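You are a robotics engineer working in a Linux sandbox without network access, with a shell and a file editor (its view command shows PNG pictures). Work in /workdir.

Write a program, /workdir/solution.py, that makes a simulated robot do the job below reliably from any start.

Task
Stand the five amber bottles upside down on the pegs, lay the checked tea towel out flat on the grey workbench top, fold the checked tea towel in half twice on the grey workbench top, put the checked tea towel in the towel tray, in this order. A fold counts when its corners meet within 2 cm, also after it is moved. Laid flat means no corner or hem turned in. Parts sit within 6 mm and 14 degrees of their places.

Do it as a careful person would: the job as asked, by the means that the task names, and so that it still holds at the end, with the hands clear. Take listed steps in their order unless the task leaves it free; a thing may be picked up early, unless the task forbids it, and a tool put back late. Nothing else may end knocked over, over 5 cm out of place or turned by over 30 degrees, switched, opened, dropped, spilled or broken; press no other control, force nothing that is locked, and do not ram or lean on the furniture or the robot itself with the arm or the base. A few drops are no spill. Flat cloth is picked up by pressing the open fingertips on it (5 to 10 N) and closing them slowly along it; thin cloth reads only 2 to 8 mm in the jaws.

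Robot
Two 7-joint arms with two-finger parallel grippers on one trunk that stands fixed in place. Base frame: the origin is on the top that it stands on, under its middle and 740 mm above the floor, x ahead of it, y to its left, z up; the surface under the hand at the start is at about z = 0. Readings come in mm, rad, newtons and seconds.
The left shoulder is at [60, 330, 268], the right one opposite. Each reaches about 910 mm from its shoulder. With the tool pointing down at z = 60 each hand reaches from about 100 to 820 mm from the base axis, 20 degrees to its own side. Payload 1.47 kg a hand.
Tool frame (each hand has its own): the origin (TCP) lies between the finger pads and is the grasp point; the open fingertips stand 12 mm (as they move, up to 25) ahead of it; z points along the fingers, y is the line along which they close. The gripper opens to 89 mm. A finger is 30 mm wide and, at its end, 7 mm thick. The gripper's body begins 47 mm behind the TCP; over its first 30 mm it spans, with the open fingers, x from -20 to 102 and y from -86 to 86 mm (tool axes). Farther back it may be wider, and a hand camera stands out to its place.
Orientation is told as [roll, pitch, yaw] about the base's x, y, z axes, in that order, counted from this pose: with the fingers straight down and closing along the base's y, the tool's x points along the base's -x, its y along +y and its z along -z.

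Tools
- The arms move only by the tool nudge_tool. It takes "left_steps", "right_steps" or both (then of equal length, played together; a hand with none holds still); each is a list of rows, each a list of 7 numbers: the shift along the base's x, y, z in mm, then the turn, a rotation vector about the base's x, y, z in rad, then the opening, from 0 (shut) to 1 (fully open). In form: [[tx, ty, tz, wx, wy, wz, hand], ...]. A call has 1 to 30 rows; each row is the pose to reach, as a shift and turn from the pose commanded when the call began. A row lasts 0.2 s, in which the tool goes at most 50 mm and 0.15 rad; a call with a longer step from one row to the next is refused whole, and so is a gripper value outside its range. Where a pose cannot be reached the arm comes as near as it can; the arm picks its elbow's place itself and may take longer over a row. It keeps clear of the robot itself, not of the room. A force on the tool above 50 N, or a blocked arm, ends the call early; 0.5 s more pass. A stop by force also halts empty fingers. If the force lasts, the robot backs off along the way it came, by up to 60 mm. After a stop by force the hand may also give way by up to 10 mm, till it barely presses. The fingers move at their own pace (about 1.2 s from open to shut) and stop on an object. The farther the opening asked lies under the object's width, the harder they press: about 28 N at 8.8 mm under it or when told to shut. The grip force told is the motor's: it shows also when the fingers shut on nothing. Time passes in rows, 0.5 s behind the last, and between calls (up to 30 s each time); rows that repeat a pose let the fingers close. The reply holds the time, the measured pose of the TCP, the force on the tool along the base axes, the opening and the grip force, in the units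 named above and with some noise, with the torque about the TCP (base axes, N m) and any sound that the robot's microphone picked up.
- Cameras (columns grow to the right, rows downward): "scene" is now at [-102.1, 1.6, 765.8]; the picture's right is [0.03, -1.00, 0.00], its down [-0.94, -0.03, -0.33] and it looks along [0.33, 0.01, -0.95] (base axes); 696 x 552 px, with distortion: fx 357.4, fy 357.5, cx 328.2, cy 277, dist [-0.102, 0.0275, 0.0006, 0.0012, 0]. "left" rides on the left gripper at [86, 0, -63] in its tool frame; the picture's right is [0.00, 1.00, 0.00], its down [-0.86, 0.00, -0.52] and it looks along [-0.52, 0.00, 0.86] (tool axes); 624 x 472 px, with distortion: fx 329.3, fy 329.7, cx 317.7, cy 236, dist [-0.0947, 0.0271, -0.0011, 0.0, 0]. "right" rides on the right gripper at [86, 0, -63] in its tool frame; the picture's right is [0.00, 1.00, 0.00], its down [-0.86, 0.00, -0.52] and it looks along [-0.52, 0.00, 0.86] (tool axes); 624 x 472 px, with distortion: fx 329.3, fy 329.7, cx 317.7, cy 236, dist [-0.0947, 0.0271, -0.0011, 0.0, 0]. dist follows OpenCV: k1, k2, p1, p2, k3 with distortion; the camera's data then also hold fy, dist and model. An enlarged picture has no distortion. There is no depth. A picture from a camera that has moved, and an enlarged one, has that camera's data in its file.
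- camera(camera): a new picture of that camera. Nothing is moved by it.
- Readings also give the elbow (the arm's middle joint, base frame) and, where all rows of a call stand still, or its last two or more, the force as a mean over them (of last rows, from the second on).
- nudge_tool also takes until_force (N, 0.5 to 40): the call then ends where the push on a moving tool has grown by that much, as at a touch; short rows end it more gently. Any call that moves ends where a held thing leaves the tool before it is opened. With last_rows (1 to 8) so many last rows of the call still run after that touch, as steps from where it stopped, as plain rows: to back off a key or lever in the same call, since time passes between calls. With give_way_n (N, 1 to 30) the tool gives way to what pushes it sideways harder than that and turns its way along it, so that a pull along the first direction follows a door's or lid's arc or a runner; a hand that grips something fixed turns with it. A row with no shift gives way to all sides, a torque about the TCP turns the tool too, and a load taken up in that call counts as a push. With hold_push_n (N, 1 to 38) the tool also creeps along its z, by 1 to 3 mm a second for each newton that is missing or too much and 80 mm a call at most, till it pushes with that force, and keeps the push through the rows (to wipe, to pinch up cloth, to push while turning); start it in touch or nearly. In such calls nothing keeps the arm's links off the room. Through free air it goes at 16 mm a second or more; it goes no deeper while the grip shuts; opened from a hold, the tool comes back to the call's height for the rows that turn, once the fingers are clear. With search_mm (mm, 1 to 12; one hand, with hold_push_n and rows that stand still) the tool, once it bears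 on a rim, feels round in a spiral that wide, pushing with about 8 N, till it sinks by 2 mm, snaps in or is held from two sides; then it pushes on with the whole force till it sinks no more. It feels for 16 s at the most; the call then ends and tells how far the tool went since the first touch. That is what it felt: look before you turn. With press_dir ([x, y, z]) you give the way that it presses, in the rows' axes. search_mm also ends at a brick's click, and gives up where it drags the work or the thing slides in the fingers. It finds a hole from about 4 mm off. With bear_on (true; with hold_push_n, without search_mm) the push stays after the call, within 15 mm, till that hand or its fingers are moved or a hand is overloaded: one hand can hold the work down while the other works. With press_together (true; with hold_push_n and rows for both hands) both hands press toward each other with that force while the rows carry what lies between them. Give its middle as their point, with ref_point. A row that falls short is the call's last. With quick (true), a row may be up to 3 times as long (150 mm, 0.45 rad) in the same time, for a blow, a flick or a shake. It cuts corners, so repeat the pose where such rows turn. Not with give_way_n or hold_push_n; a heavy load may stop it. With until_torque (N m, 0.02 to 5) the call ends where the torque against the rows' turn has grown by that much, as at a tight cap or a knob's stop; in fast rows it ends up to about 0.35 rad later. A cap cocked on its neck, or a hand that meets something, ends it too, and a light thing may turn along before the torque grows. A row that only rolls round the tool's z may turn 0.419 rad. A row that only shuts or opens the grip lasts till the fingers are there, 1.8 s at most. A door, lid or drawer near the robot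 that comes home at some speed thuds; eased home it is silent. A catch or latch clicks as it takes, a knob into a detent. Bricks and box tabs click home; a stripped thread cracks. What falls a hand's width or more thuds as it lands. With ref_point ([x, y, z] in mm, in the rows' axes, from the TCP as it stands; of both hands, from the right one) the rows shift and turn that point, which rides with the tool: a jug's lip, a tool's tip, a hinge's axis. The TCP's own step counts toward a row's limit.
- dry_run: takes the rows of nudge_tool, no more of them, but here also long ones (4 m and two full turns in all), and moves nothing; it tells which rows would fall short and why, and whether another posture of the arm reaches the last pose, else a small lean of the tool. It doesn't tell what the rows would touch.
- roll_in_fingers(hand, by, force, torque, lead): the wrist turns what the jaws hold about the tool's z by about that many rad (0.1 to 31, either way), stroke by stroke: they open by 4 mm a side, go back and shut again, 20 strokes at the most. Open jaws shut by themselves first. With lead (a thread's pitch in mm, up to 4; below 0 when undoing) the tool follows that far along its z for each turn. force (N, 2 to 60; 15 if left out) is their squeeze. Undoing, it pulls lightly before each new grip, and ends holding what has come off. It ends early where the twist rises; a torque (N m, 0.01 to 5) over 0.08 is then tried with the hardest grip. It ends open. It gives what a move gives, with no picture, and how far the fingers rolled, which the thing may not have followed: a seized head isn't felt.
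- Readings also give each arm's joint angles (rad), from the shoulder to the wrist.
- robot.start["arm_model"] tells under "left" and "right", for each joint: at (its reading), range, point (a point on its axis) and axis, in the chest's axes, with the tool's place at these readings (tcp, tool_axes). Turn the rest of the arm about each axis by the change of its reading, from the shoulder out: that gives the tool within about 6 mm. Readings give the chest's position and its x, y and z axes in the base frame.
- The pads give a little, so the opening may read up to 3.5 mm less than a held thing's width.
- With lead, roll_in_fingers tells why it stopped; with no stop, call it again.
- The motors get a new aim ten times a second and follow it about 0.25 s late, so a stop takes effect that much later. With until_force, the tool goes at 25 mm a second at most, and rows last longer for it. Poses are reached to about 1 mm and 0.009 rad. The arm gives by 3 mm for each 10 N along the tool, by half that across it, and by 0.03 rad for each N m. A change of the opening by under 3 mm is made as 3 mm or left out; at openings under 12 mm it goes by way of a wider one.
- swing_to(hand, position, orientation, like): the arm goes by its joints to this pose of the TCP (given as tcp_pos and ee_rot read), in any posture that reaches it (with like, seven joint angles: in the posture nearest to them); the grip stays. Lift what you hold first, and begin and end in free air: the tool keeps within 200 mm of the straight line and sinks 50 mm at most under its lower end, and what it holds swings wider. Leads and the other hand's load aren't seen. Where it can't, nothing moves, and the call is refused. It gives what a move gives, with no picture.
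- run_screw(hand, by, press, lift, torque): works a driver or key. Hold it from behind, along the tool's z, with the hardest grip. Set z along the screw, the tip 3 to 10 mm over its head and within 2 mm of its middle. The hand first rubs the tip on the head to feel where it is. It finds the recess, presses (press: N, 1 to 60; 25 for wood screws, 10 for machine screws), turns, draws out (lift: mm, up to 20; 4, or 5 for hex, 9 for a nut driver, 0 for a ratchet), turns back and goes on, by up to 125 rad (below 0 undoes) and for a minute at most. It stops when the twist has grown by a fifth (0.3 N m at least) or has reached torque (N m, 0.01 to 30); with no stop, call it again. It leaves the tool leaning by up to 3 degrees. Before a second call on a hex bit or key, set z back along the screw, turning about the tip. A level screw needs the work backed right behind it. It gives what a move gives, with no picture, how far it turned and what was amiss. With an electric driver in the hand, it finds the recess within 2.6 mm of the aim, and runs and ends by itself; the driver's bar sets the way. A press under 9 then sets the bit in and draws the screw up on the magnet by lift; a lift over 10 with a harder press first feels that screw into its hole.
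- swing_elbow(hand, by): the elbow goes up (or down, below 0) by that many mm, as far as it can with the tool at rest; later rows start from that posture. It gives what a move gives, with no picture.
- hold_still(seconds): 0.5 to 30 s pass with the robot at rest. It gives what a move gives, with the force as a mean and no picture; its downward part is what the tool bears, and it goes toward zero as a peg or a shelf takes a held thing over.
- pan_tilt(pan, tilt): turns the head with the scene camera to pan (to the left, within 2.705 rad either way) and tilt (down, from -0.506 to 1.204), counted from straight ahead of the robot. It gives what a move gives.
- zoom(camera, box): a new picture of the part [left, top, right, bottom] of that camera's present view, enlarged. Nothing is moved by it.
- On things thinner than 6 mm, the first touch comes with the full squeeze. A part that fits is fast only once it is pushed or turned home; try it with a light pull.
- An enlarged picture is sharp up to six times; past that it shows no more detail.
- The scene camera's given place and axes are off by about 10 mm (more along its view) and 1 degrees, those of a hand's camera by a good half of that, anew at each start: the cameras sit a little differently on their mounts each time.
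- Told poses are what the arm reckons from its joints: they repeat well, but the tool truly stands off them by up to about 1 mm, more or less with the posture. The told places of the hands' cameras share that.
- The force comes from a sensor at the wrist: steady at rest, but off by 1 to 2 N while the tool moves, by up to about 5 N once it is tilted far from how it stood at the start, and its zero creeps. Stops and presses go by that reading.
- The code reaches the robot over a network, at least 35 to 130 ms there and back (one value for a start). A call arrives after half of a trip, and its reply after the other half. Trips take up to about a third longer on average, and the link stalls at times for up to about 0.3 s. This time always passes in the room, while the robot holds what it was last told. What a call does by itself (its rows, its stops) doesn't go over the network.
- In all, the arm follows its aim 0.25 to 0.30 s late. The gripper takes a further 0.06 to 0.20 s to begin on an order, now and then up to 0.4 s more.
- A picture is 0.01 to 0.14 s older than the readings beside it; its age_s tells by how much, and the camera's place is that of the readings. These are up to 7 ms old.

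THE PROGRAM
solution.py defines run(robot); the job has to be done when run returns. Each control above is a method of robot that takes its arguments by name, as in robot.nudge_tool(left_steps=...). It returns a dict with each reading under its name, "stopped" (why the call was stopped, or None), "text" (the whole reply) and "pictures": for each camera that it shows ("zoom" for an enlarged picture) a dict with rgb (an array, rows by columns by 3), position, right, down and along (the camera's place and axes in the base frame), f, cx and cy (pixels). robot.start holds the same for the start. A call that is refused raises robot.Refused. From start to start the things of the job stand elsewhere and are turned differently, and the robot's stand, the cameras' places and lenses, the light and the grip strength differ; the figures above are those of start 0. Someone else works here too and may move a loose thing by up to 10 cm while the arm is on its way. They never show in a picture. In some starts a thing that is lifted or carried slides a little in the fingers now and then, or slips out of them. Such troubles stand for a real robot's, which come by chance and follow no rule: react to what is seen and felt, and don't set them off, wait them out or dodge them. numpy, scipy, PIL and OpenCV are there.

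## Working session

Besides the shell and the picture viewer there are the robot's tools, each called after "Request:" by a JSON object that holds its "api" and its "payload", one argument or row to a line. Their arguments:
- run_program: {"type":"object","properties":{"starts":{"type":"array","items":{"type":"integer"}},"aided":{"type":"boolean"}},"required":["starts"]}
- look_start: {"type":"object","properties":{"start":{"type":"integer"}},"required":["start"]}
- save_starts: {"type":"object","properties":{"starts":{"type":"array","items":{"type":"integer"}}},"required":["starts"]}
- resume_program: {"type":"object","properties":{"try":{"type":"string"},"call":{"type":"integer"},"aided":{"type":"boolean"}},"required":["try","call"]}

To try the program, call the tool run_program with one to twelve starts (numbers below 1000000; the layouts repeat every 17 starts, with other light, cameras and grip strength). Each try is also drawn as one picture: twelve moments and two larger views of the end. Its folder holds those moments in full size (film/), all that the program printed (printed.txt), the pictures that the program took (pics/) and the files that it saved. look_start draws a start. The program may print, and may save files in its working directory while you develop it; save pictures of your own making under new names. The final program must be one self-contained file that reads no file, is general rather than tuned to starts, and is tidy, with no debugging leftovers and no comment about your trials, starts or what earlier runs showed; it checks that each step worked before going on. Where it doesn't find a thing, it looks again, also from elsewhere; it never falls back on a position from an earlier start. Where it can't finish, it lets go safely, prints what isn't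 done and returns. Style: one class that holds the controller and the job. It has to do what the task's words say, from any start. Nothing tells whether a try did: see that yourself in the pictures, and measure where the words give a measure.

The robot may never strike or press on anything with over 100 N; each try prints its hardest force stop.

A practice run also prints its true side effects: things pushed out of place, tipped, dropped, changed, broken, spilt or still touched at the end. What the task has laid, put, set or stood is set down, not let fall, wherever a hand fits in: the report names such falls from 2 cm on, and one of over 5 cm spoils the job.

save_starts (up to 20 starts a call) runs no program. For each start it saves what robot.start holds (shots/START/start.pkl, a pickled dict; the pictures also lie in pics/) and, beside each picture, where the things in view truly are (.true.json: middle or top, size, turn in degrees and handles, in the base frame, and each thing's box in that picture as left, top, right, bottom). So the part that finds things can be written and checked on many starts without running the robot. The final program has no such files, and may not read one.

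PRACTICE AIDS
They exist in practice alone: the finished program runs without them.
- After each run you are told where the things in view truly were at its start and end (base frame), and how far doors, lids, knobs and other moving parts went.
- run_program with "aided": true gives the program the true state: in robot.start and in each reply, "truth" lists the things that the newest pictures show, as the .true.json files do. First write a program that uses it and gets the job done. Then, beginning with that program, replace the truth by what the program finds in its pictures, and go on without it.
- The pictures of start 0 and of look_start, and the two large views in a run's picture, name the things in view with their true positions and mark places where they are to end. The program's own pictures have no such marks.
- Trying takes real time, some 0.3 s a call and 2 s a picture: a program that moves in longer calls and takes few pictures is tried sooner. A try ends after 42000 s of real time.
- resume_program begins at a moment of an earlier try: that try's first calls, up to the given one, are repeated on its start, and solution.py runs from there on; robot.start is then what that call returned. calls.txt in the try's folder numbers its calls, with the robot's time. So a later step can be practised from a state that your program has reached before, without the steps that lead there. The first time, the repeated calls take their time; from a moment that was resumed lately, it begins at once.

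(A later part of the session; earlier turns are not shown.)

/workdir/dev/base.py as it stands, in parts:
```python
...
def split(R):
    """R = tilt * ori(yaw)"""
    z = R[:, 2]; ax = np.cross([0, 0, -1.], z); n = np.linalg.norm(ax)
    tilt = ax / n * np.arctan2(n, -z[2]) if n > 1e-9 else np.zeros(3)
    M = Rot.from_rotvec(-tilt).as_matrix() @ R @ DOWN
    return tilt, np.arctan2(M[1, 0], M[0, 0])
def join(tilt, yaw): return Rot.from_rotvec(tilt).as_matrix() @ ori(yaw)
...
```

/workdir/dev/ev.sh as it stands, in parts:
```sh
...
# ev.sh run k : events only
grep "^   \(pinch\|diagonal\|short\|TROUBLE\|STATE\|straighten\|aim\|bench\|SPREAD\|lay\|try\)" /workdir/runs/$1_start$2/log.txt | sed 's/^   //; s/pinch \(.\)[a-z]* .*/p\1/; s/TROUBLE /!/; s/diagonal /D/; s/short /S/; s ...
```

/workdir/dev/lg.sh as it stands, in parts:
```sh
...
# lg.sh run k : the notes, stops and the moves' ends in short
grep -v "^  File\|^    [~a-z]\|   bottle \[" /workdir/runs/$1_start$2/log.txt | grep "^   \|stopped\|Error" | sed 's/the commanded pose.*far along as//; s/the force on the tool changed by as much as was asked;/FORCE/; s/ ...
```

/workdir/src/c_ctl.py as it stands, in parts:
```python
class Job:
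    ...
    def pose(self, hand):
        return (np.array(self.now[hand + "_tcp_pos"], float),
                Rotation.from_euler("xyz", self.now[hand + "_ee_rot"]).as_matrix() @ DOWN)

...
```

```bash
cd /workdir; cat > dev/sq.py <<'E'
"""sq.py run k : the order of sights"""
import sys,re
for k in sys.argv[2:]:
    L=open(f'/workdir/runs/{sys.argv[1]}_start{k}/log.txt').read().split('\n'); out=[]; last=None
    for i,l in enumerate(L):
        m=re.match(r'#(\d+) see_towel',l)
        if m: out.append(m.group(1))
        m=re.match(r'   (pinch .|diagonal \d+|short \d+|TROUBLE .{14}|STATE \d)',l)
        if m: out.append(m.group(1).replace('pinch ','p').replace('diagonal ','D').replace('short ','S').replace('TROUBLE ','!').replace('STATE ','='))
    print(k,':',' '.join(out))
E
python3 dev/sq.py 024 0 1 2 3 4 5 6 8 9 11 13 15
```

```text
0 : 34 35 pr 43 pl D369 52 55 !the corner bes 62 =0 63 pr 71 pl D442 80 82 84 87 !the corner bes 94 95 96 =0 97 98 99 pr 107 110 113 pl D316 125 pr D452 134 136 138 141 !the corner bes 148 149 150 =0 151 152 153 pr 161 pl D482 170 172 174 177 !the corner bes 184 185 186 =0 187 188 189 pr 197 pl D451 206 208 210
1 : 34 35 pr 43 pl D420 52 55 pl !it found no wa 66 67 68 =0 69 70 71 pr 79 pl D438 88 90 92 95 pl !a move ended e 105 106 107 =0 108 109 110 pr 118 pl D355 130 pr D470 139 142 pl !a move ended e 152 153 154 =0 155 156 157 pr 165 pl D451 174 177 pl S188 190 =1 211 =2 225 =3 239 247 =0 248 pr
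2 : 34 35 pr 43 pl D442 52 54 56 59 !the corner bes 66 67 68 =0 69 70 71 pr 79 82 85 pl D346 97 pr D483 106 109 pl S201 122 =0 123 pr 131 pr 139 pr 147 pl D453 156 158 160 163 !the corner bes 170 =0 171 pr 179 pl D443 188 191 pl S276 204 =0 205 pr
3 : 25 26 pr 34 pl D410 43 45 47 50 !the corner bes 57 =0 58 pr 66 pl D369 75 78 !the corner bes 85 86 87 =0 88 89 90 pr 98 101 104 pl D377 113 116 pl !it found no wa 127 =0 128 pr 136 139 142 145 !no trailing co 152 =0 153 pr 161 164 167 pl D293 179 pr D445 188 191 pl !a move ended e
4 : 34 35 pr 43 pr 51 pl D457 60 63 pl 71 pl S243 84 =1 105 =2 119 =0 120 pr 128 131 134 pl D339 146 pr D462 155 157 159 162 !the corner bes 169 170 171 =0 172 173 174 pr 182 pl D455 191 193 196 !the corner bes 203 204 205 =0 206 207 208 pr 216 pl D462 225 227 229
5 : 25 26 pr 34 pl D421 43 46 pl !a move ended e 56 57 58 =0 59 60 61 pr 69 pl D469 78 81 pl S189 94 =1 115 =1 !the towel's ed 131 =2 145 =0 146 pr 154 157 160 pl D322 172 pr D474 181 183 185 188 !the corner bes 195 196 197 =0 198 199 200 pr 208 pl D470 217 219 222 pl S193 235 =1 !the towel's ed 251 =1
6 : 34 35 pr 43 pl D421 52 55 pl !it found no wa 66 67 68 =0 69 70 71 pr 79 pl D459 88 91 pl S189 104 =1 !the towel's ed 121 =1 !the towel's ed 138 =1 !the towel's ed 154 =1 !the towel's ed 171 =1 !the towel's ed 188 =1 !the towel's ed 205 =1 !the towel's ed 222 =1
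8 : 25 26 pr 34 pl D441 43 46 pl !it found no wa 57 58 59 =0 60 61 62 pr 70 pl D345 82 pr D469 91 94 pl !a move ended e 105 =0 106 pr 114 117 120 pl D338 132 pr D467 141 144 !the corner bes 151 152 153 =0 154 155 156 pr 164 pl D472 173 175 177 180 !the corner bes 187 188 189 =0 190 191 192 pr 200 203
9 : 25 26 pr 34 pl D419 43 45 48 pl !it found no wa 59 60 61 =0 62 63 64 pr 72 pl D362 81 83 85 88 !the corner bes 95 96 97 =0 98 99 100 pr 108 pl D474 117 120 !the corner bes 127 =0 128 pr 136 139 pl D481 148 150 153 pl S205 166 =0 167 pr 175 pl D441 184 187 pl S237 200 =0 201 pr 209 pl
11 : 25 26 pr 34 pl D422 43 45 48 !the corner bes 55 56 57 =0 58 59 60 pr 68 pl D452 77 80 pl S196 93 =1 114 =1 135 =2 149 =0 150 pr 158 161 164 pl !it found no wa 175 =0 176 pr 184 187 190 pl !it found no wa 201 =0 202 pr 210 213 216 219 pl D268 231
13 : 25 26 pr 34 pl D417 43 45 47 50 !the corner bes 57 58 59 =0 60 61 62 pr 70 pl D424 79 82 pl S191 95 =1 116 =2 130 =0 131 pr 139 142 145 pl D297 157 pr D480 166 168 170 173 !the corner bes 180 181 182 =0 183 184 185 pr 193 pl D406 202 205 pl !a move ended e 214 =0 215 pr 223 226 229 pl
15 : 25 26 pr 34 pl D434 43 45 47 50 !the corner bes 57 58 59 =0 60 61 62 pr 70 pl D476 79 82 pl S192 95 =1 116 =1 !the towel's ed 133 =1 154 =2 168 =0 169 pr 177 180 183 pl D304 195 pr D452 204 206 208 211 !the corner bes 218 219 220 =0 221 222 223 pr 231 234
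```

```bash
cd /workdir; python3 dev/fl.py 024 6 c 0:43 1:43 2:43 3:34 4:51 5:34 6:43 8:34 9:34 11:34 13:34 15:34 0:52 1:52 2:52 3:43 4:60 5:43 6:52 8:43 9:43 11:43 13:43 15:43
```

```text
(no output)
```

View /tmp/a.png

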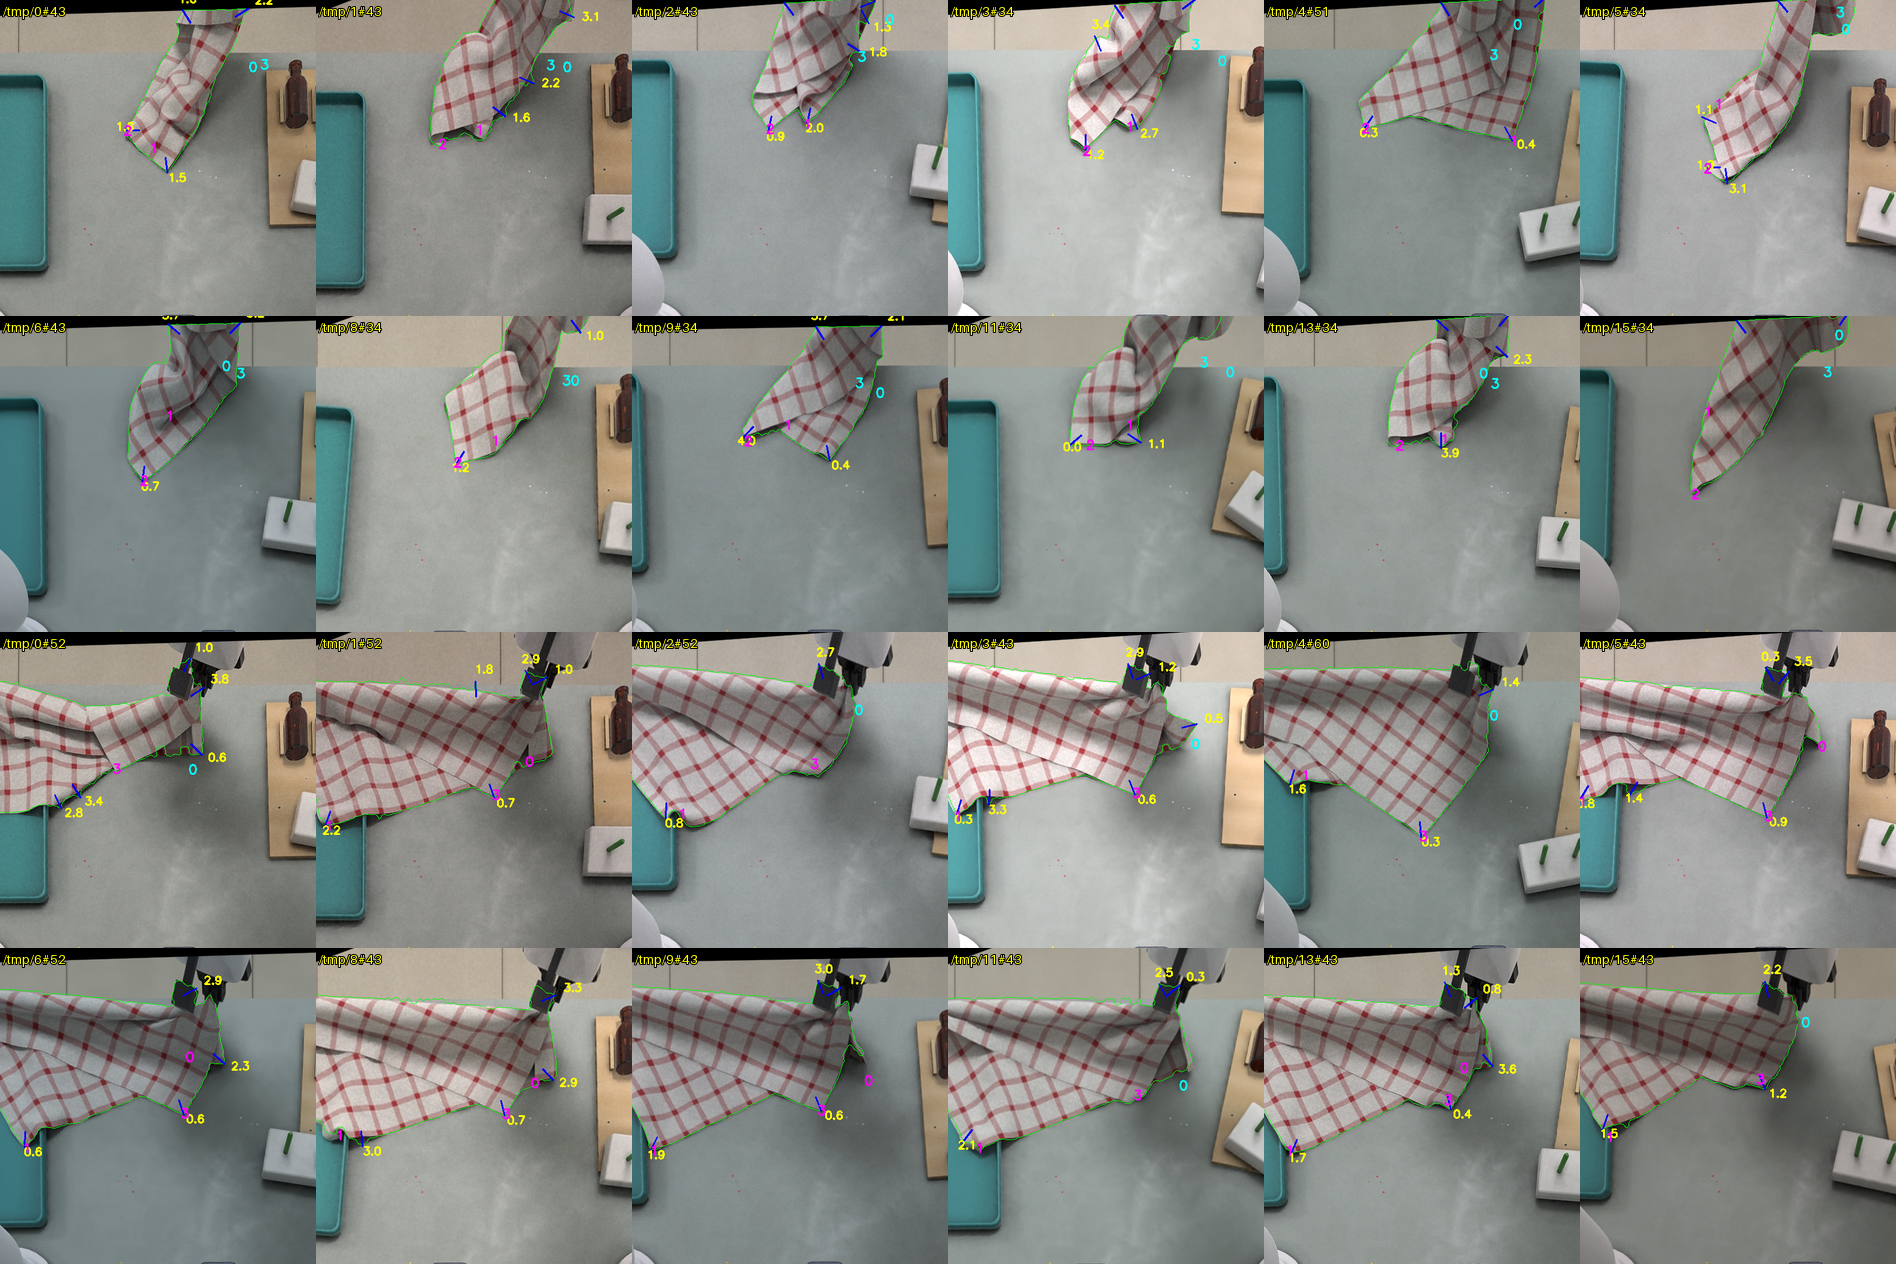

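```bash
cd /workdir; python3 dev/fl.py 024 6 c 0:80,134,170,206 1:88,139,174 2:106,156,188 3:188 4:155,191 5:78,181,217 6:88 8:91,141,173 9:117,148 13:166 15:204
```

```text
(no output)
```

View /tmp/a.png

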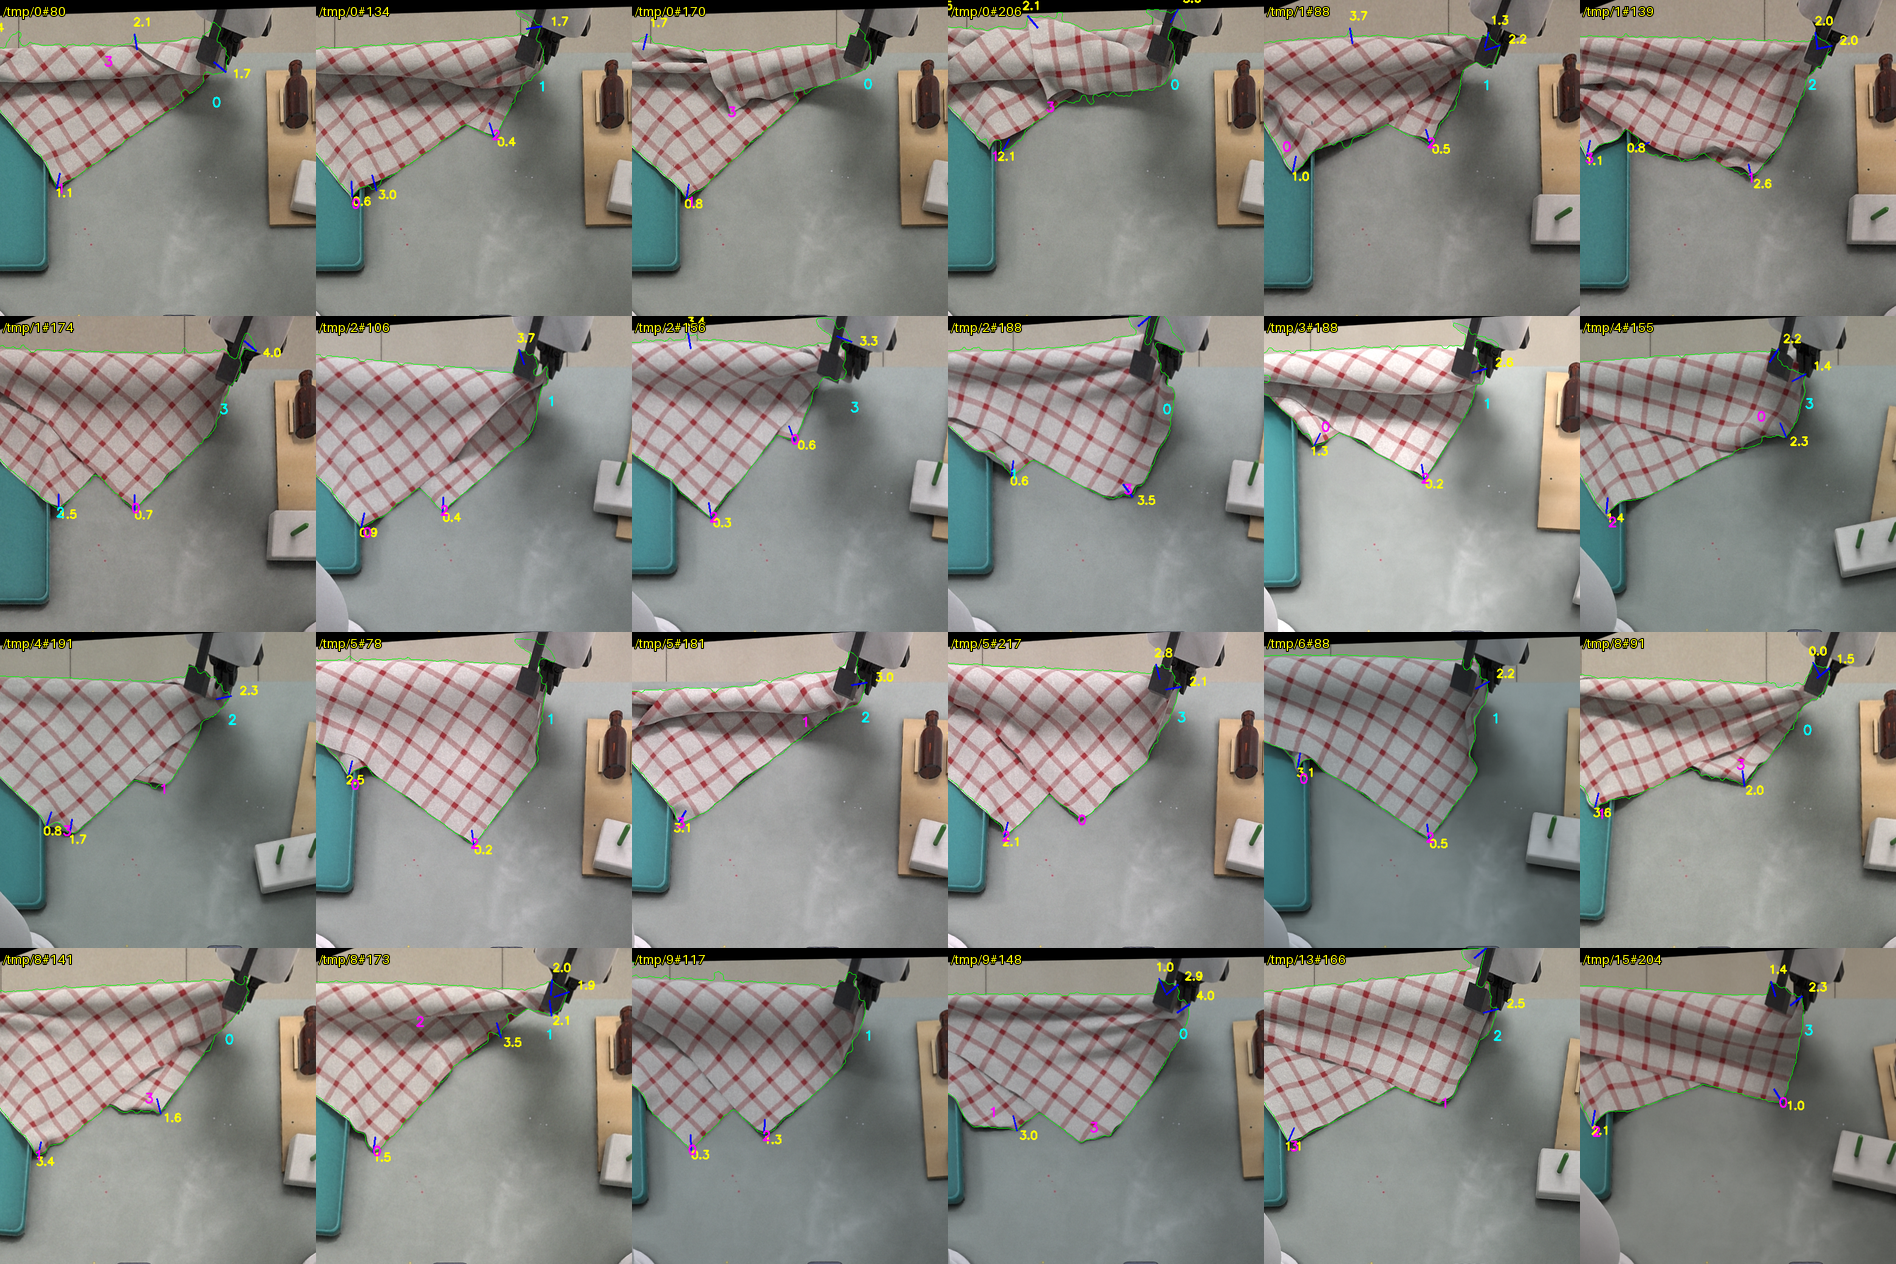

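```bash
cd /workdir; python3 dev/fl.py 024 6 s 1:190,211,225,247 2:122,204 4:84,105,119 5:94,115,131,145 6:104,121,222 9:166,200 11:93,114,135,149 13:95,116,130 15:95,116,133,154,168
```

```text
(no output)
```

View /tmp/a.png

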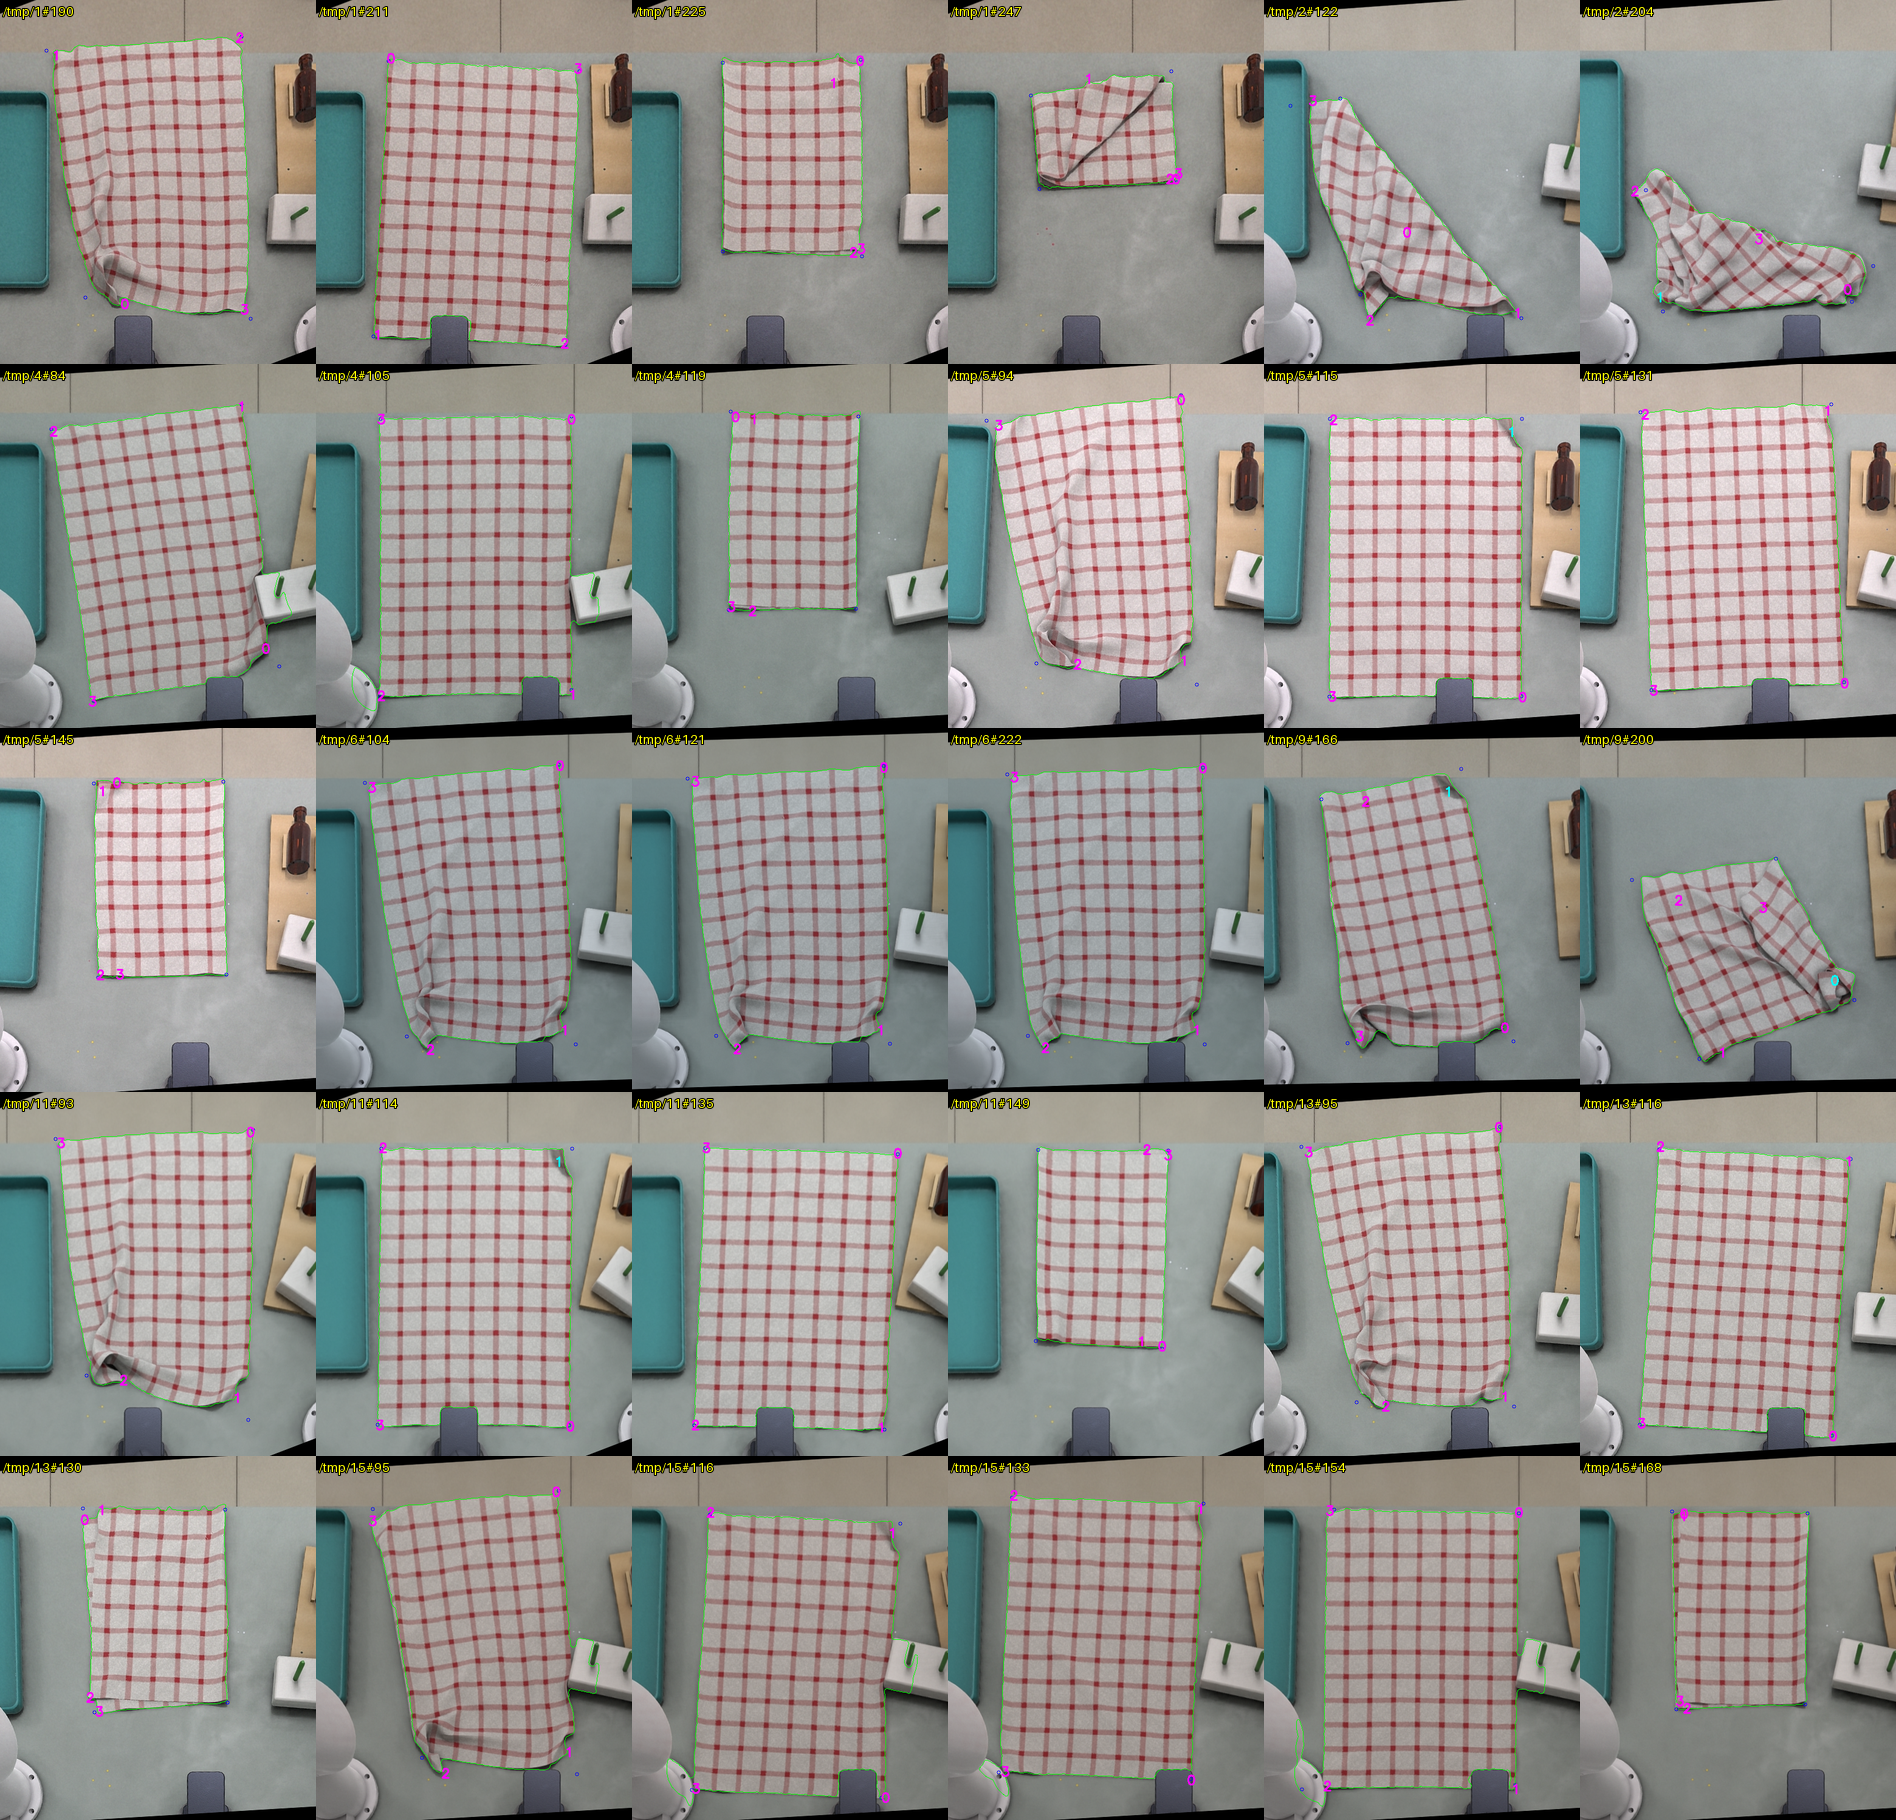

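```bash
cd /workdir; p(){ awk -v a=$2 -v b=$3 '/^#/{n=substr($1,2)+0} n>=a&&n<=b' runs/024_start$1/log.txt | sed 's/ q\[[^]]*\]//g; s/the commanded pose.*far along as//; s/the force on the tool changed by as much as was asked;/FORCE/; s/ r[0-9]* / /' | cut -c1-${4:-200}; }; p 4 105 119; for k in "1 211 225" "5 131 145" "11 135 149" "13 116 130" "15 154 168"; do p $k | grep "^   [TPs]\|pinch nudge" | sed 's/ F\[[^]]*\]//g' | awk 'NR!=3&&NR!=4'; echo; done
```

```text
#105 see_towel zoom t=197.4  
   T [[526, -48, 1], [72, -50, 2], [70, 265, 9], [526, 265, 5]] 1.0 spread 553.1
   state 2 [[85, -49], [533, -50], [529, 265], [69, 264]] [448.0, 315.0, 460.4, 313.8] [-1.899999976158142, 6.199999809265137, -1.0, 2.9000000953674316]
   STATE 2
#106 fold_across swing t=199.0  l[399.1, 280.9, 259.6][-0.002, 0.0, 1.567] F[0.3, 0.1, 0.2] w22.1
#107 fold_across swing t=200.3  r[399.4, -58.6, 259.7][0.001, -0.002, -1.571] F[0.3, 0.2, 0.2] w22.1
#108 pinch nudge t=203.3  l[307.8, 242.4, 46.4][0.004, -0.002, 1.609] F[0.2, 0.0, 0.1] w46.0 r[315.8, -27.3, 46.0][-0.005, 0.003, -1.538] F[0.4, -0.1, -0.1] w46.0
#109 pinch nudge t=204.7  l[306.2, 243.1, 27.6][0.005, -0.003, 1.609] F[0.3, -0.1, 0.1] w46.0 r[315.8, -26.9, 27.6][-0.005, 0.003, -1.538] F[0.3, 0.3, 0.2] w46.0
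#110 pinch nudge t=213.1  l[307.4, 242.7, 26.7][-0.004, -0.003, 1.606] F[0.9, 0.7, 4.1] w3.1 r[316.4, -26.0, 26.4][0.003, 0.003, -1.534] F[-0.7, -1.4, 9.3] w2.7
#111 together nudge t=215.8  l[369.8, 247.2, 260.9][0.007, -0.004, 1.574] F[0.3, -0.2, -0.2] w3.1 r[369.6, -25.8, 259.5][-0.002, 0.002, -1.569] F[0.4, 0.2, 0.1] w2.7
#112 together nudge t=220.1  l[236.5, 235.8, 262.8][-0.007, -0.548, 3.14] F[3.6, -0.3, -0.3] w2.7 r[502.7, 238.7, 261.8][0.291, -0.105, -0.012] F[-3.5, -0.4, 0.0] w2.7
#113 _peek camer t=220.1  
   P turned [[517, 239, 48], [511, 229, 12], [198, 215, 28], [205, 240, 54]] [223, 236, 241] 2.7 [505, 246, 238] 2.7
#114 together nudge t=224.5  l[234.0, 15.5, 35.2][0.005, -0.056, 3.14] F[0.1, -0.2, 0.5] w3.1 r[509.9, 13.4, 36.6][-0.003, 0.114, -0.009] F[0.2, 0.5, 0.0] w2.7
#115 let_go nudge t=226.9  l[233.5, 16.0, 109.9][0.007, -0.051, 3.14] F[0.3, 0.1, -0.2] w55.6 r[509.8, 13.2, 111.2][-0.003, 0.112, -0.009] F[0.0, 0.4, -0.7] w55.6
#116 fold_across nudge t=230.5  l[329.9, 251.2, 250.5][0.091, -0.002, 1.567] F[0.2, -0.2, 0.0] w55.6 r[500.0, -59.6, 270.0][0.0, 0.004, -1.571] F[0.7, -0.3, -0.2] w55.6
#117 park swing t=232.4  r[470.1, -178.3, 319.9][-0.003, 0.002, -1.943] F[0.5, 0.2, 0.3] w55.6
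#118 park swing t=236.1  l[470.1, 401.4, 320.0][-0.002, 0.002, 1.943] F[0.2, 0.3, 0.1] w55.6
#119 see_towel zoom t=236.1  
   T [[530, 202, 4], [526, 172, 1], [210, 174, 2], [217, 209, 12]] 0.47 spread 321.2
   state 3 [[216, 2], [533, -3], [540, 208], [213, 211]] [316.9, 211.2, 326.4, 209.0] [0.8999999761581421, -1.600000023841858, 5.900000095367432, 6.0]
   STATE 0
   T [[521, 94, 6], [65, 116, 5], [51, -192, 7], [504, -214, 1]] 1.0 spread 550.2
   state 2 [[49, -196], [503, -219], [519, 96], [65, 121]] [454.0, 315.2, 455.6, 317.0] [1.399999976158142, 6.400000095367432, 0.4000000059604645, 2.4000000953674316]
#216 pinch nudge t=466.5  l[299.7, 85.3, 26.5][0.0, 0.005, 1.518] w2.9 r[284.4, -185.2, 26.4][0.005, 0.005, -1.62] w2.9
   P turned [[509, -175, 24], [507, -165, 25], [204, -143, 41], [202, -161, 34]] [500, -173, 237] 2.9 [220, -169, 239] 2.9
   T [[517, -158, 1], [480, -114, 1], [201, -147, 1], [207, -160, 1]] 0.51 spread 316.2
   state 3 [[197, -163], [520, -161], [516, 66], [205, 66]] [323.2, 227.0, 310.7, 229.7] [10.800000190734863, 7.199999809265137, -0.800000011920929, 2.9000000953674316]

   T [[91, -120, 1], [540, -92, 7], [534, 208, 1], [79, 194, 1]] 1.0 spread 551.2
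   state 2 [[94, -121], [553, -99], [540, 214], [81, 196]] [458.8, 313.5, 459.0, 317.1] [0.5, 7.400000095367432, 5.5, 1.7000000476837158]
#136 pinch nudge t=270.8  l[320.5, 183.4, 26.4][0.0, 0.004, 1.614] w3.5 r[331.0, -86.1, 26.4][0.005, 0.0, -1.52] w3.5
   P turned [[521, 168, 9], [508, 188, 49], [204, 179, 52], [208, 163, 18]] [224, 180, 241] 3.2 [503, 184, 238] 3.2
   T [[527, 123, 1], [513, 147, 16], [210, 150, 7], [211, 118, 1]] 0.48 spread 318.2
   state 3 [[213, -59], [529, -54], [528, 159], [207, 152]] [317.0, 213.1, 321.1, 211.3] [-0.0, -2.5, 3.700000047683716, 3.9000000953674316]

   T [[516, -206, 2], [64, -179, 11], [68, 127, 2], [525, 109, 2]] 1.0 spread 558.2
   state 2 [[62, -187], [517, -208], [528, 109], [69, 128]] [455.2, 317.7, 458.9, 314.3] [6.0, 2.4000000953674316, 1.7000000476837158, 0.699999988079071]
#140 pinch nudge t=281.1  l[306.7, 95.1, 26.0][-0.009, 0.009, 1.545] w3.2 r[299.5, -174.0, 26.8][0.009, 0.0, -1.595] w2.4
   P turned [[196, -167, 52], [213, -153, 18], [516, -132, 9], [508, -149, 41]] [500, -158, 237] 3.2 [223, -156, 240] 2.4
   T [[198, -121, 4], [206, -87, 1], [522, -96, 1], [513, -131, 6]] 0.48 spread 325.0
   state 3 [[196, -122], [522, -133], [523, 81], [209, 85]] [326.1, 214.1, 314.7, 207.3] [3.5, 3.799999952316284, -0.20000000298023224, 4.400000095367432]

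   T [[50, -76, 1], [503, -102, 3], [527, 208, 6], [71, 239, 1]] 1.0 spread 555.2
   state 2 [[52, -76], [509, -107], [525, 208], [71, 240]] [457.8, 315.2, 455.4, 316.1] [-0.10000000149011612, 7.0, -2.200000047683716, 1.2000000476837158]
#121 pinch nudge t=245.4  l[304.8, 201.0, 25.8][0.0, 0.0, 1.517] w2.5 r[289.7, -68.3, 26.3][0.003, 0.0, -1.628] w2.9
   P turned [[504, 188, 16], [511, 217, 46], [205, 221, 45], [191, 205, 40]] [222, 204, 241] 2.5 [501, 213, 238] 2.9
   T [[512, 201, 1], [528, 173, 5], [219, 192, 7], [196, 177, 1]] 0.52 spread 332.0
   state 3 [[213, -36], [530, -32], [532, 202], [197, 183]] [317.5, 233.5, 335.8, 219.7] [3.5, -0.699999988079071, 18.100000381469727, 5.0]

   T [[524, -47, 1], [68, -42, 4], [73, 268, 15], [527, 264, 1]] 1.0 spread 551.7
   state 2 [[74, -43], [525, -49], [531, 267], [72, 273]] [450.5, 316.0, 459.3, 315.6] [0.0, 2.299999952316284, 5.900000095367432, 4.800000190734863]
#159 pinch nudge t=324.0  l[310.1, 248.4, 26.5][-0.005, 0.002, 1.56] w2.9 r[307.7, -22.4, 26.4][0.005, 0.002, -1.574] w3.2
   P turned [[512, 233, 48], [506, 225, 14], [191, 218, 28], [202, 226, 58]] [221, 235, 242] 2.9 [504, 245, 239] 2.9
   T [[522, 201, 9], [518, 202, 1], [201, 196, 1], [213, 208, 3]] 0.49 spread 321.1
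   state 3 [[210, 0], [524, -4], [527, 219], [202, 212]] [314.3, 223.0, 325.9, 211.9] [1.399999976158142, -1.100000023841858, 5.199999809265137, 2.200000047683716]
```

```bash
cd /workdir; cat > dev/p.sh <<'E'
#!/bin/bash
# p.sh run k from to [cols]
awk -v a=$3 -v b=$4 '/^#/{n=substr($1,2)+0} n>=a&&n<=b' /workdir/runs/$1_start$2/log.txt | sed 's/ q\[[^]]*\]//g; s/the commanded pose.*far along as[^[]* \([lr]\[\)/\1/; s/the force on the tool changed by as much as was asked;/FORCE/; s/ r[0-9]* / /; s/\([0-9]\)\.\([0-9][0-9]\)[0-9]*/\1.\2/g' | cut -c1-${5:-200}
E
chmod +x dev/p.sh; grep -h "^   head" runs/024_start*/log.txt; dev/p.sh 024 6 104 114; for k in "1 190 201" "4 84 95" "5 94 105" "5 115 125" "5 235 245" "6 121 131" "11 93 104" "11 114 125" "13 95 106" "15 95 106" "15 116 126" "15 133 144" "1 225 247"; do echo "-- $k"; dev/p.sh 024 $k | grep "^   [TPsa]" | sed 's/   state . //' | cut -c1-130; done
```

```text
   head [8.62, 16.56, 9.91] [0.53, 0.16, 1.35] -0.04 [0.33, 0.75]
   head [12.25, 6.08, 6.97] [-5.86, 3.26, -3.05] -0.03 [0.3, 0.67]
   head [8.24, 12.14, -17.78] [12.8, -0.1, 3.25] 0.04 [0.24, 0.63]
   head [2.64, 0.2, -5.75] [-9.98, 13.45, -16.18] -0.05 [0.26, 0.57]
   head [-15.19, 6.48, 12.75] [-4.11, 0.18, -3.44] 0.03 [0.22, 0.53]
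   head [0.32, 2.83, -8.0] [-6.44, -1.04, 12.51] 0.04 [0.24, 0.5]
   head [-2.07, 5.43, -4.62] [7.49, 0.98, 7.67] -0.01 [0.31, 0.67]
   head [-8.71, -5.43, 9.21] [-6.32, 6.67, 1.48] 0.08 [0.33, 0.72]
   head [-3.16, -3.49, 6.4] [0.44, 4.33, -2.65] 0.06 [0.23, 0.58]
   head [0.21, -6.43, -2.68] [1.14, 3.86, -5.68] 0.08 [0.3, 0.62]
   head [1.12, 3.4, -8.67] [0.82, -7.92, -5.8] 0.07 [0.31, 0.64]
   head [-9.37, 0.98, 1.46] [1.27, 11.14, -1.68] 0.05 [0.26, 0.57]
#104 see_towel zoom t=204.9  
   T [[555, -39, 1], [119, -47, 3], [87, 174, 12], [519, 270, 7]] 0.91 spread 514.3
   state 1 [[98, -67], [559, -40], [528, 281], [110, 211]] [462.4, 322.1, 423.6, 278.1] [30.89, 1.70, 10.30, 11.0]
   STATE 1
#105 slide swing t=206.5  l[472.8, 324.1, 224.3][0.00, -0.00, 1.56] F[-0.2, 0.2, 0.2] w60.4
#106 slide swing t=207.7  r[480.8, -82.8, 224.4][0.0, 0.00, -1.57] F[0.4, -0.3, -0.6] w60.0
#107 together nudge t=210.7  l[473.0, 254.9, 33.7][-0.00, -0.00, 1.57] F[0.0, 0.1, 0.3] w15.6 r[482.5, -14.4, 34.1][0.0, -0.00, -1.56] F[0.3, -0.3, -0.1] w16.1
#108 slide nudge t=213.7  l[498.5, 235.9, 26.2][-0.00, -0.00, 1.57] F[-0.5, 0.7, 2.5] w15.6 r[478.2, -32.6, 26.4][0.00, -0.00, -1.56] F[0.3, 0.6, 2.4] w16.1
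#109 together nudge t=215.2  l[497.7, 235.7, 115.6][-0.00, -0.00, 1.57] F[-0.1, 0.2, 0.3] w15.6 r[478.0, -33.2, 115.3][0.0, -0.00, -1.57] F[0.5, -0.3, -0.2] w16.1
#110 together nudge t=217.3  l[550.3, 237.0, 65.1][0.60, 0.00, 1.57] F[-1.6, -0.6, 2.6] w80.0 r[550.2, -32.5, 65.0][-0.6, 0.0, -1.56] F[-0.6, 0.2, -1.4] w80.0
#111 _peek camer t=217.3  
   P above [[550, -53, 2], [119, -47, 3], [88, 189, 6], [531, 258, 6]] [536, 237, 44] 80.0 [536, -33, 44] 80.0
#112 together nudge t=220.1  l[512.5, 235.9, 41.3][0.59, -0.00, 1.57] F[-1.6, -0.6, 2.8] w80.0 r[512.4, -31.5, 41.8][-0.59, 0.0, -1.56] F[-0.4, 0.2, -1.2] w80.0
#113 together nudge t=222.3  l[551.3, 236.5, 25.8][0.59, -0.00, 1.56] F[-1.6, -0.4, 2.5] w0.0 r[550.8, -32.4, 25.7][-0.59, 0.0, -1.57] F[-0.8, 0.2, -1.2] w1.9
#114 drop_hem nudge t=226.1  l[570.7, 235.8, 90.7][0.59, -0.00, 1.56] F[-1.8, -0.3, 2.6] w22.1 r[569.4, -34.3, 77.8][-0.59, 0.00, -1.57] F[-0.6, 0.1, -1.3] w21.6
   TROUBLE the towel's edge was missed
-- 1 190 201
   T [[116, 12, 6], [526, 125, 14], [555, -177, -7], [107, -185, 4]] 0.89 spread 521.3
[[93, -197], [558, -182], [536, 139], [128, 75]] [465.4, 322.3, 413.5, 274.4] [17.0, 13.60, 10.19, 21.79]
   P above [[118, 18, 3], [532, 113, 14], [550, -189, -6], [106, -185, 4]] [533, 90, 45] 80.3 [532, -179, 45] 80.3
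-- 4 84 95
   T [[148, -65, 1], [547, -25, 2], [506, 284, 1], [61, 220, 1]] 0.96 spread 544.3
[[117, -74], [554, -32], [511, 287], [63, 216]] [439.6, 321.8, 453.6, 295.4] [26.0, 6.40, 2.29, 0.30]
   P above [[114, -66, 1], [550, -45, 1], [543, 264, -1], [90, 243, 1]] [538, 245, 45] 80.0 [538, -22, 44] 79.6
-- 5 94 105
   T [[558, -68, 4], [128, -73, 1], [122, 102, 3], [516, 232, 3]] 0.87 spread 493.5
[[90, -96], [568, -70], [526, 250], [126, 168]] [478.4, 323.0, 408.0, 266.3] [44.40, 4.5, 18.89, 10.0]
   P above [[545, -108, 6], [125, -75, 1], [101, 159, 3], [544, 202, 4]] [536, 189, 45] 79.5 [537, -79, 45] 79.5
-- 5 115 125
   T [[68, -110, 1], [505, -92, 30], [525, 201, 1], [69, 203, 1]] 1.0 spread 552.8
[[71, -110], [528, -110], [530, 205], [71, 206]] [457.3, 315.7, 458.4, 316.0] [0.40, 14.80, 5.19, 2.29]
   P above [[90, -120, 1], [528, -88, 21], [536, 207, 1], [79, 194, 1]] [537, 187, 46] 80.0 [537, -77, 45] 80.5
   TROUBLE the towel's edge was missed
-- 5 235 245
   T [[116, 112, 27], [528, 177, 1], [551, -68, -8], [122, -73, 1]] 0.81 spread 476.8
[[90, -92], [559, -75], [537, 206], [127, 164]] [469.5, 282.4, 411.8, 258.4] [38.20, 14.5, 4.59, 12.80]
   P above [[117, 113, 28], [532, 174, 1], [552, -73, -11], [120, -74, 1]] [536, 178, 45] 79.5 [537, -68, 44] 80.5
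   TROUBLE the towel's edge was missed
-- 6 121 131
   T [[552, -52, 3], [119, -47, 3], [88, 189, 6], [529, 258, 7]] 0.92 spread 522.9
[[98, -64], [556, -54], [536, 269], [110, 221]] [458.3, 323.5, 428.6, 285.3] [28.29, 1.70, 8.0, 12.5]
   P above [[550, -55, 3], [119, -47, 3], [88, 192, 7], [532, 257, 6]] [536, 238, 46] 80.0 [537, -33, 45] 80.0
   TROUBLE the towel's edge was missed
-- 11 93 104
   T [[551, -181, 8], [113, -159, 1], [142, 28, 1], [533, 131, 6]] 0.88 spread 510.4
[[79, -179], [558, -187], [541, 139], [151, 87]] [478.8, 326.4, 393.8, 275.6] [40.0, 2.0, 7.0, 6.90]
   P above [[551, -183, 8], [113, -159, 1], [138, 34, 1], [541, 126, 5]] [535, 106, 45] 80.4 [535, -168, 45] 80.0
-- 11 114 125
   T [[66, -187, 1], [502, -168, 32], [525, 121, 5], [68, 126, 1]] 0.99 spread 552.8
[[69, -187], [527, -192], [527, 122], [70, 128]] [457.4, 314.3, 456.5, 315.7] [-1.10, 14.60, 1.20, 1.20]
   P above [[90, -188, 2], [528, -172, 26], [547, 125, 5], [90, 126, 1]] [534, 100, 45] 80.0 [534, -162, 44] 79.6
-- 13 95 106
   T [[559, -46, -1], [115, -56, 1], [99, 140, 1], [518, 267, 1]] 0.9 spread 516.5
[[101, -73], [560, -51], [529, 276], [107, 188]] [459.5, 327.9, 431.1, 261.0] [22.70, 3.90, 15.0, 17.29]
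   P above [[555, -76, 0], [115, -56, 1], [99, 215, 3], [548, 236, 0]] [535, 218, 45] 80.0 [537, -57, 45] 80.4
-- 15 95 106
   T [[558, -23, -3], [129, -44, 1], [94, 159, 14], [510, 279, 1]] 0.86 spread 499.5
[[96, -59], [562, -29], [532, 277], [120, 195]] [466.9, 307.5, 419.8, 255.4] [35.40, 7.90, 16.79, 7.40]
   P above [[555, -40, -4], [129, -44, 1], [95, 214, 1], [532, 265, 1]] [537, 238, 45] 80.3 [537, -16, 45] 79.6
-- 15 116 126
   T [[54, -45, 1], [490, -56, 27], [524, 243, 1], [69, 267, 3]] 0.99 spread 551.2
[[57, -36], [508, -72], [524, 243], [68, 271]] [452.7, 315.1, 457.1, 307.8] [-1.60, 13.5, -0.69, 4.40]
   P above [[83, -29, 1], [522, -35, 27], [551, 266, 1], [94, 277, 1]] [537, 243, 44] 80.0 [537, -20, 45] 80.0
   TROUBLE the towel's edge was missed
-- 15 133 144
   T [[83, -28, 1], [530, -43, 14], [552, 264, 1], [97, 278, 1]] 1.0 spread 552.5
[[86, -29], [540, -50], [551, 266], [97, 286]] [454.6, 316.0, 454.1, 314.9] [13.19, 4.59, 0.30, 5.80]
   P above [[85, -28, 1], [533, -41, 15], [553, 267, 1], [97, 279, 1]] [536, 243, 44] 80.0 [536, -21, 45] 80.0
-- 1 225 247
   T [[517, -158, 1], [480, -114, 1], [201, -147, 1], [207, -160, 1]] 0.51 spread 316.2
[[197, -163], [520, -161], [516, 66], [205, 66]] [323.2, 227.0, 310.7, 229.7] [10.80, 7.19, -0.80, 2.90]
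   P above [[543, -155, 0], [501, -109, 1], [223, -150, 1], [230, -163, 1]] [534, 36, 47] 79.5 [536, -122, 50] 80.3
   P gripped [[533, -159, 42], [503, -108, 1], [227, -149, 1], [234, -162, 1]] [528, 39, 30] 2.9 [529, -127, 35] 2.0
   T [[556, -158, 155], [536, -29, 2], [322, -149, 1], [330, -161, 1]] 0.39 spread 280.3
   aim [316.47, 317.76] 1.56
   P over [[333, -155, 29], [485, -13, 1], [322, -148, 1], [331, -162, 1]] [334, 39, 19] 2.9 [334, -125, 21] 1.7
   T [[322, -158, 7], [487, -14, 1], [322, -148, 1], [331, -162, 1]] 0.27 spread 219.1
[[318, -161], [502, -151], [462, 78], [308, 65]] [184.3, 233.0, 153.8, 226.5] [5.19, 14.69, 0.89, 7.40]
```

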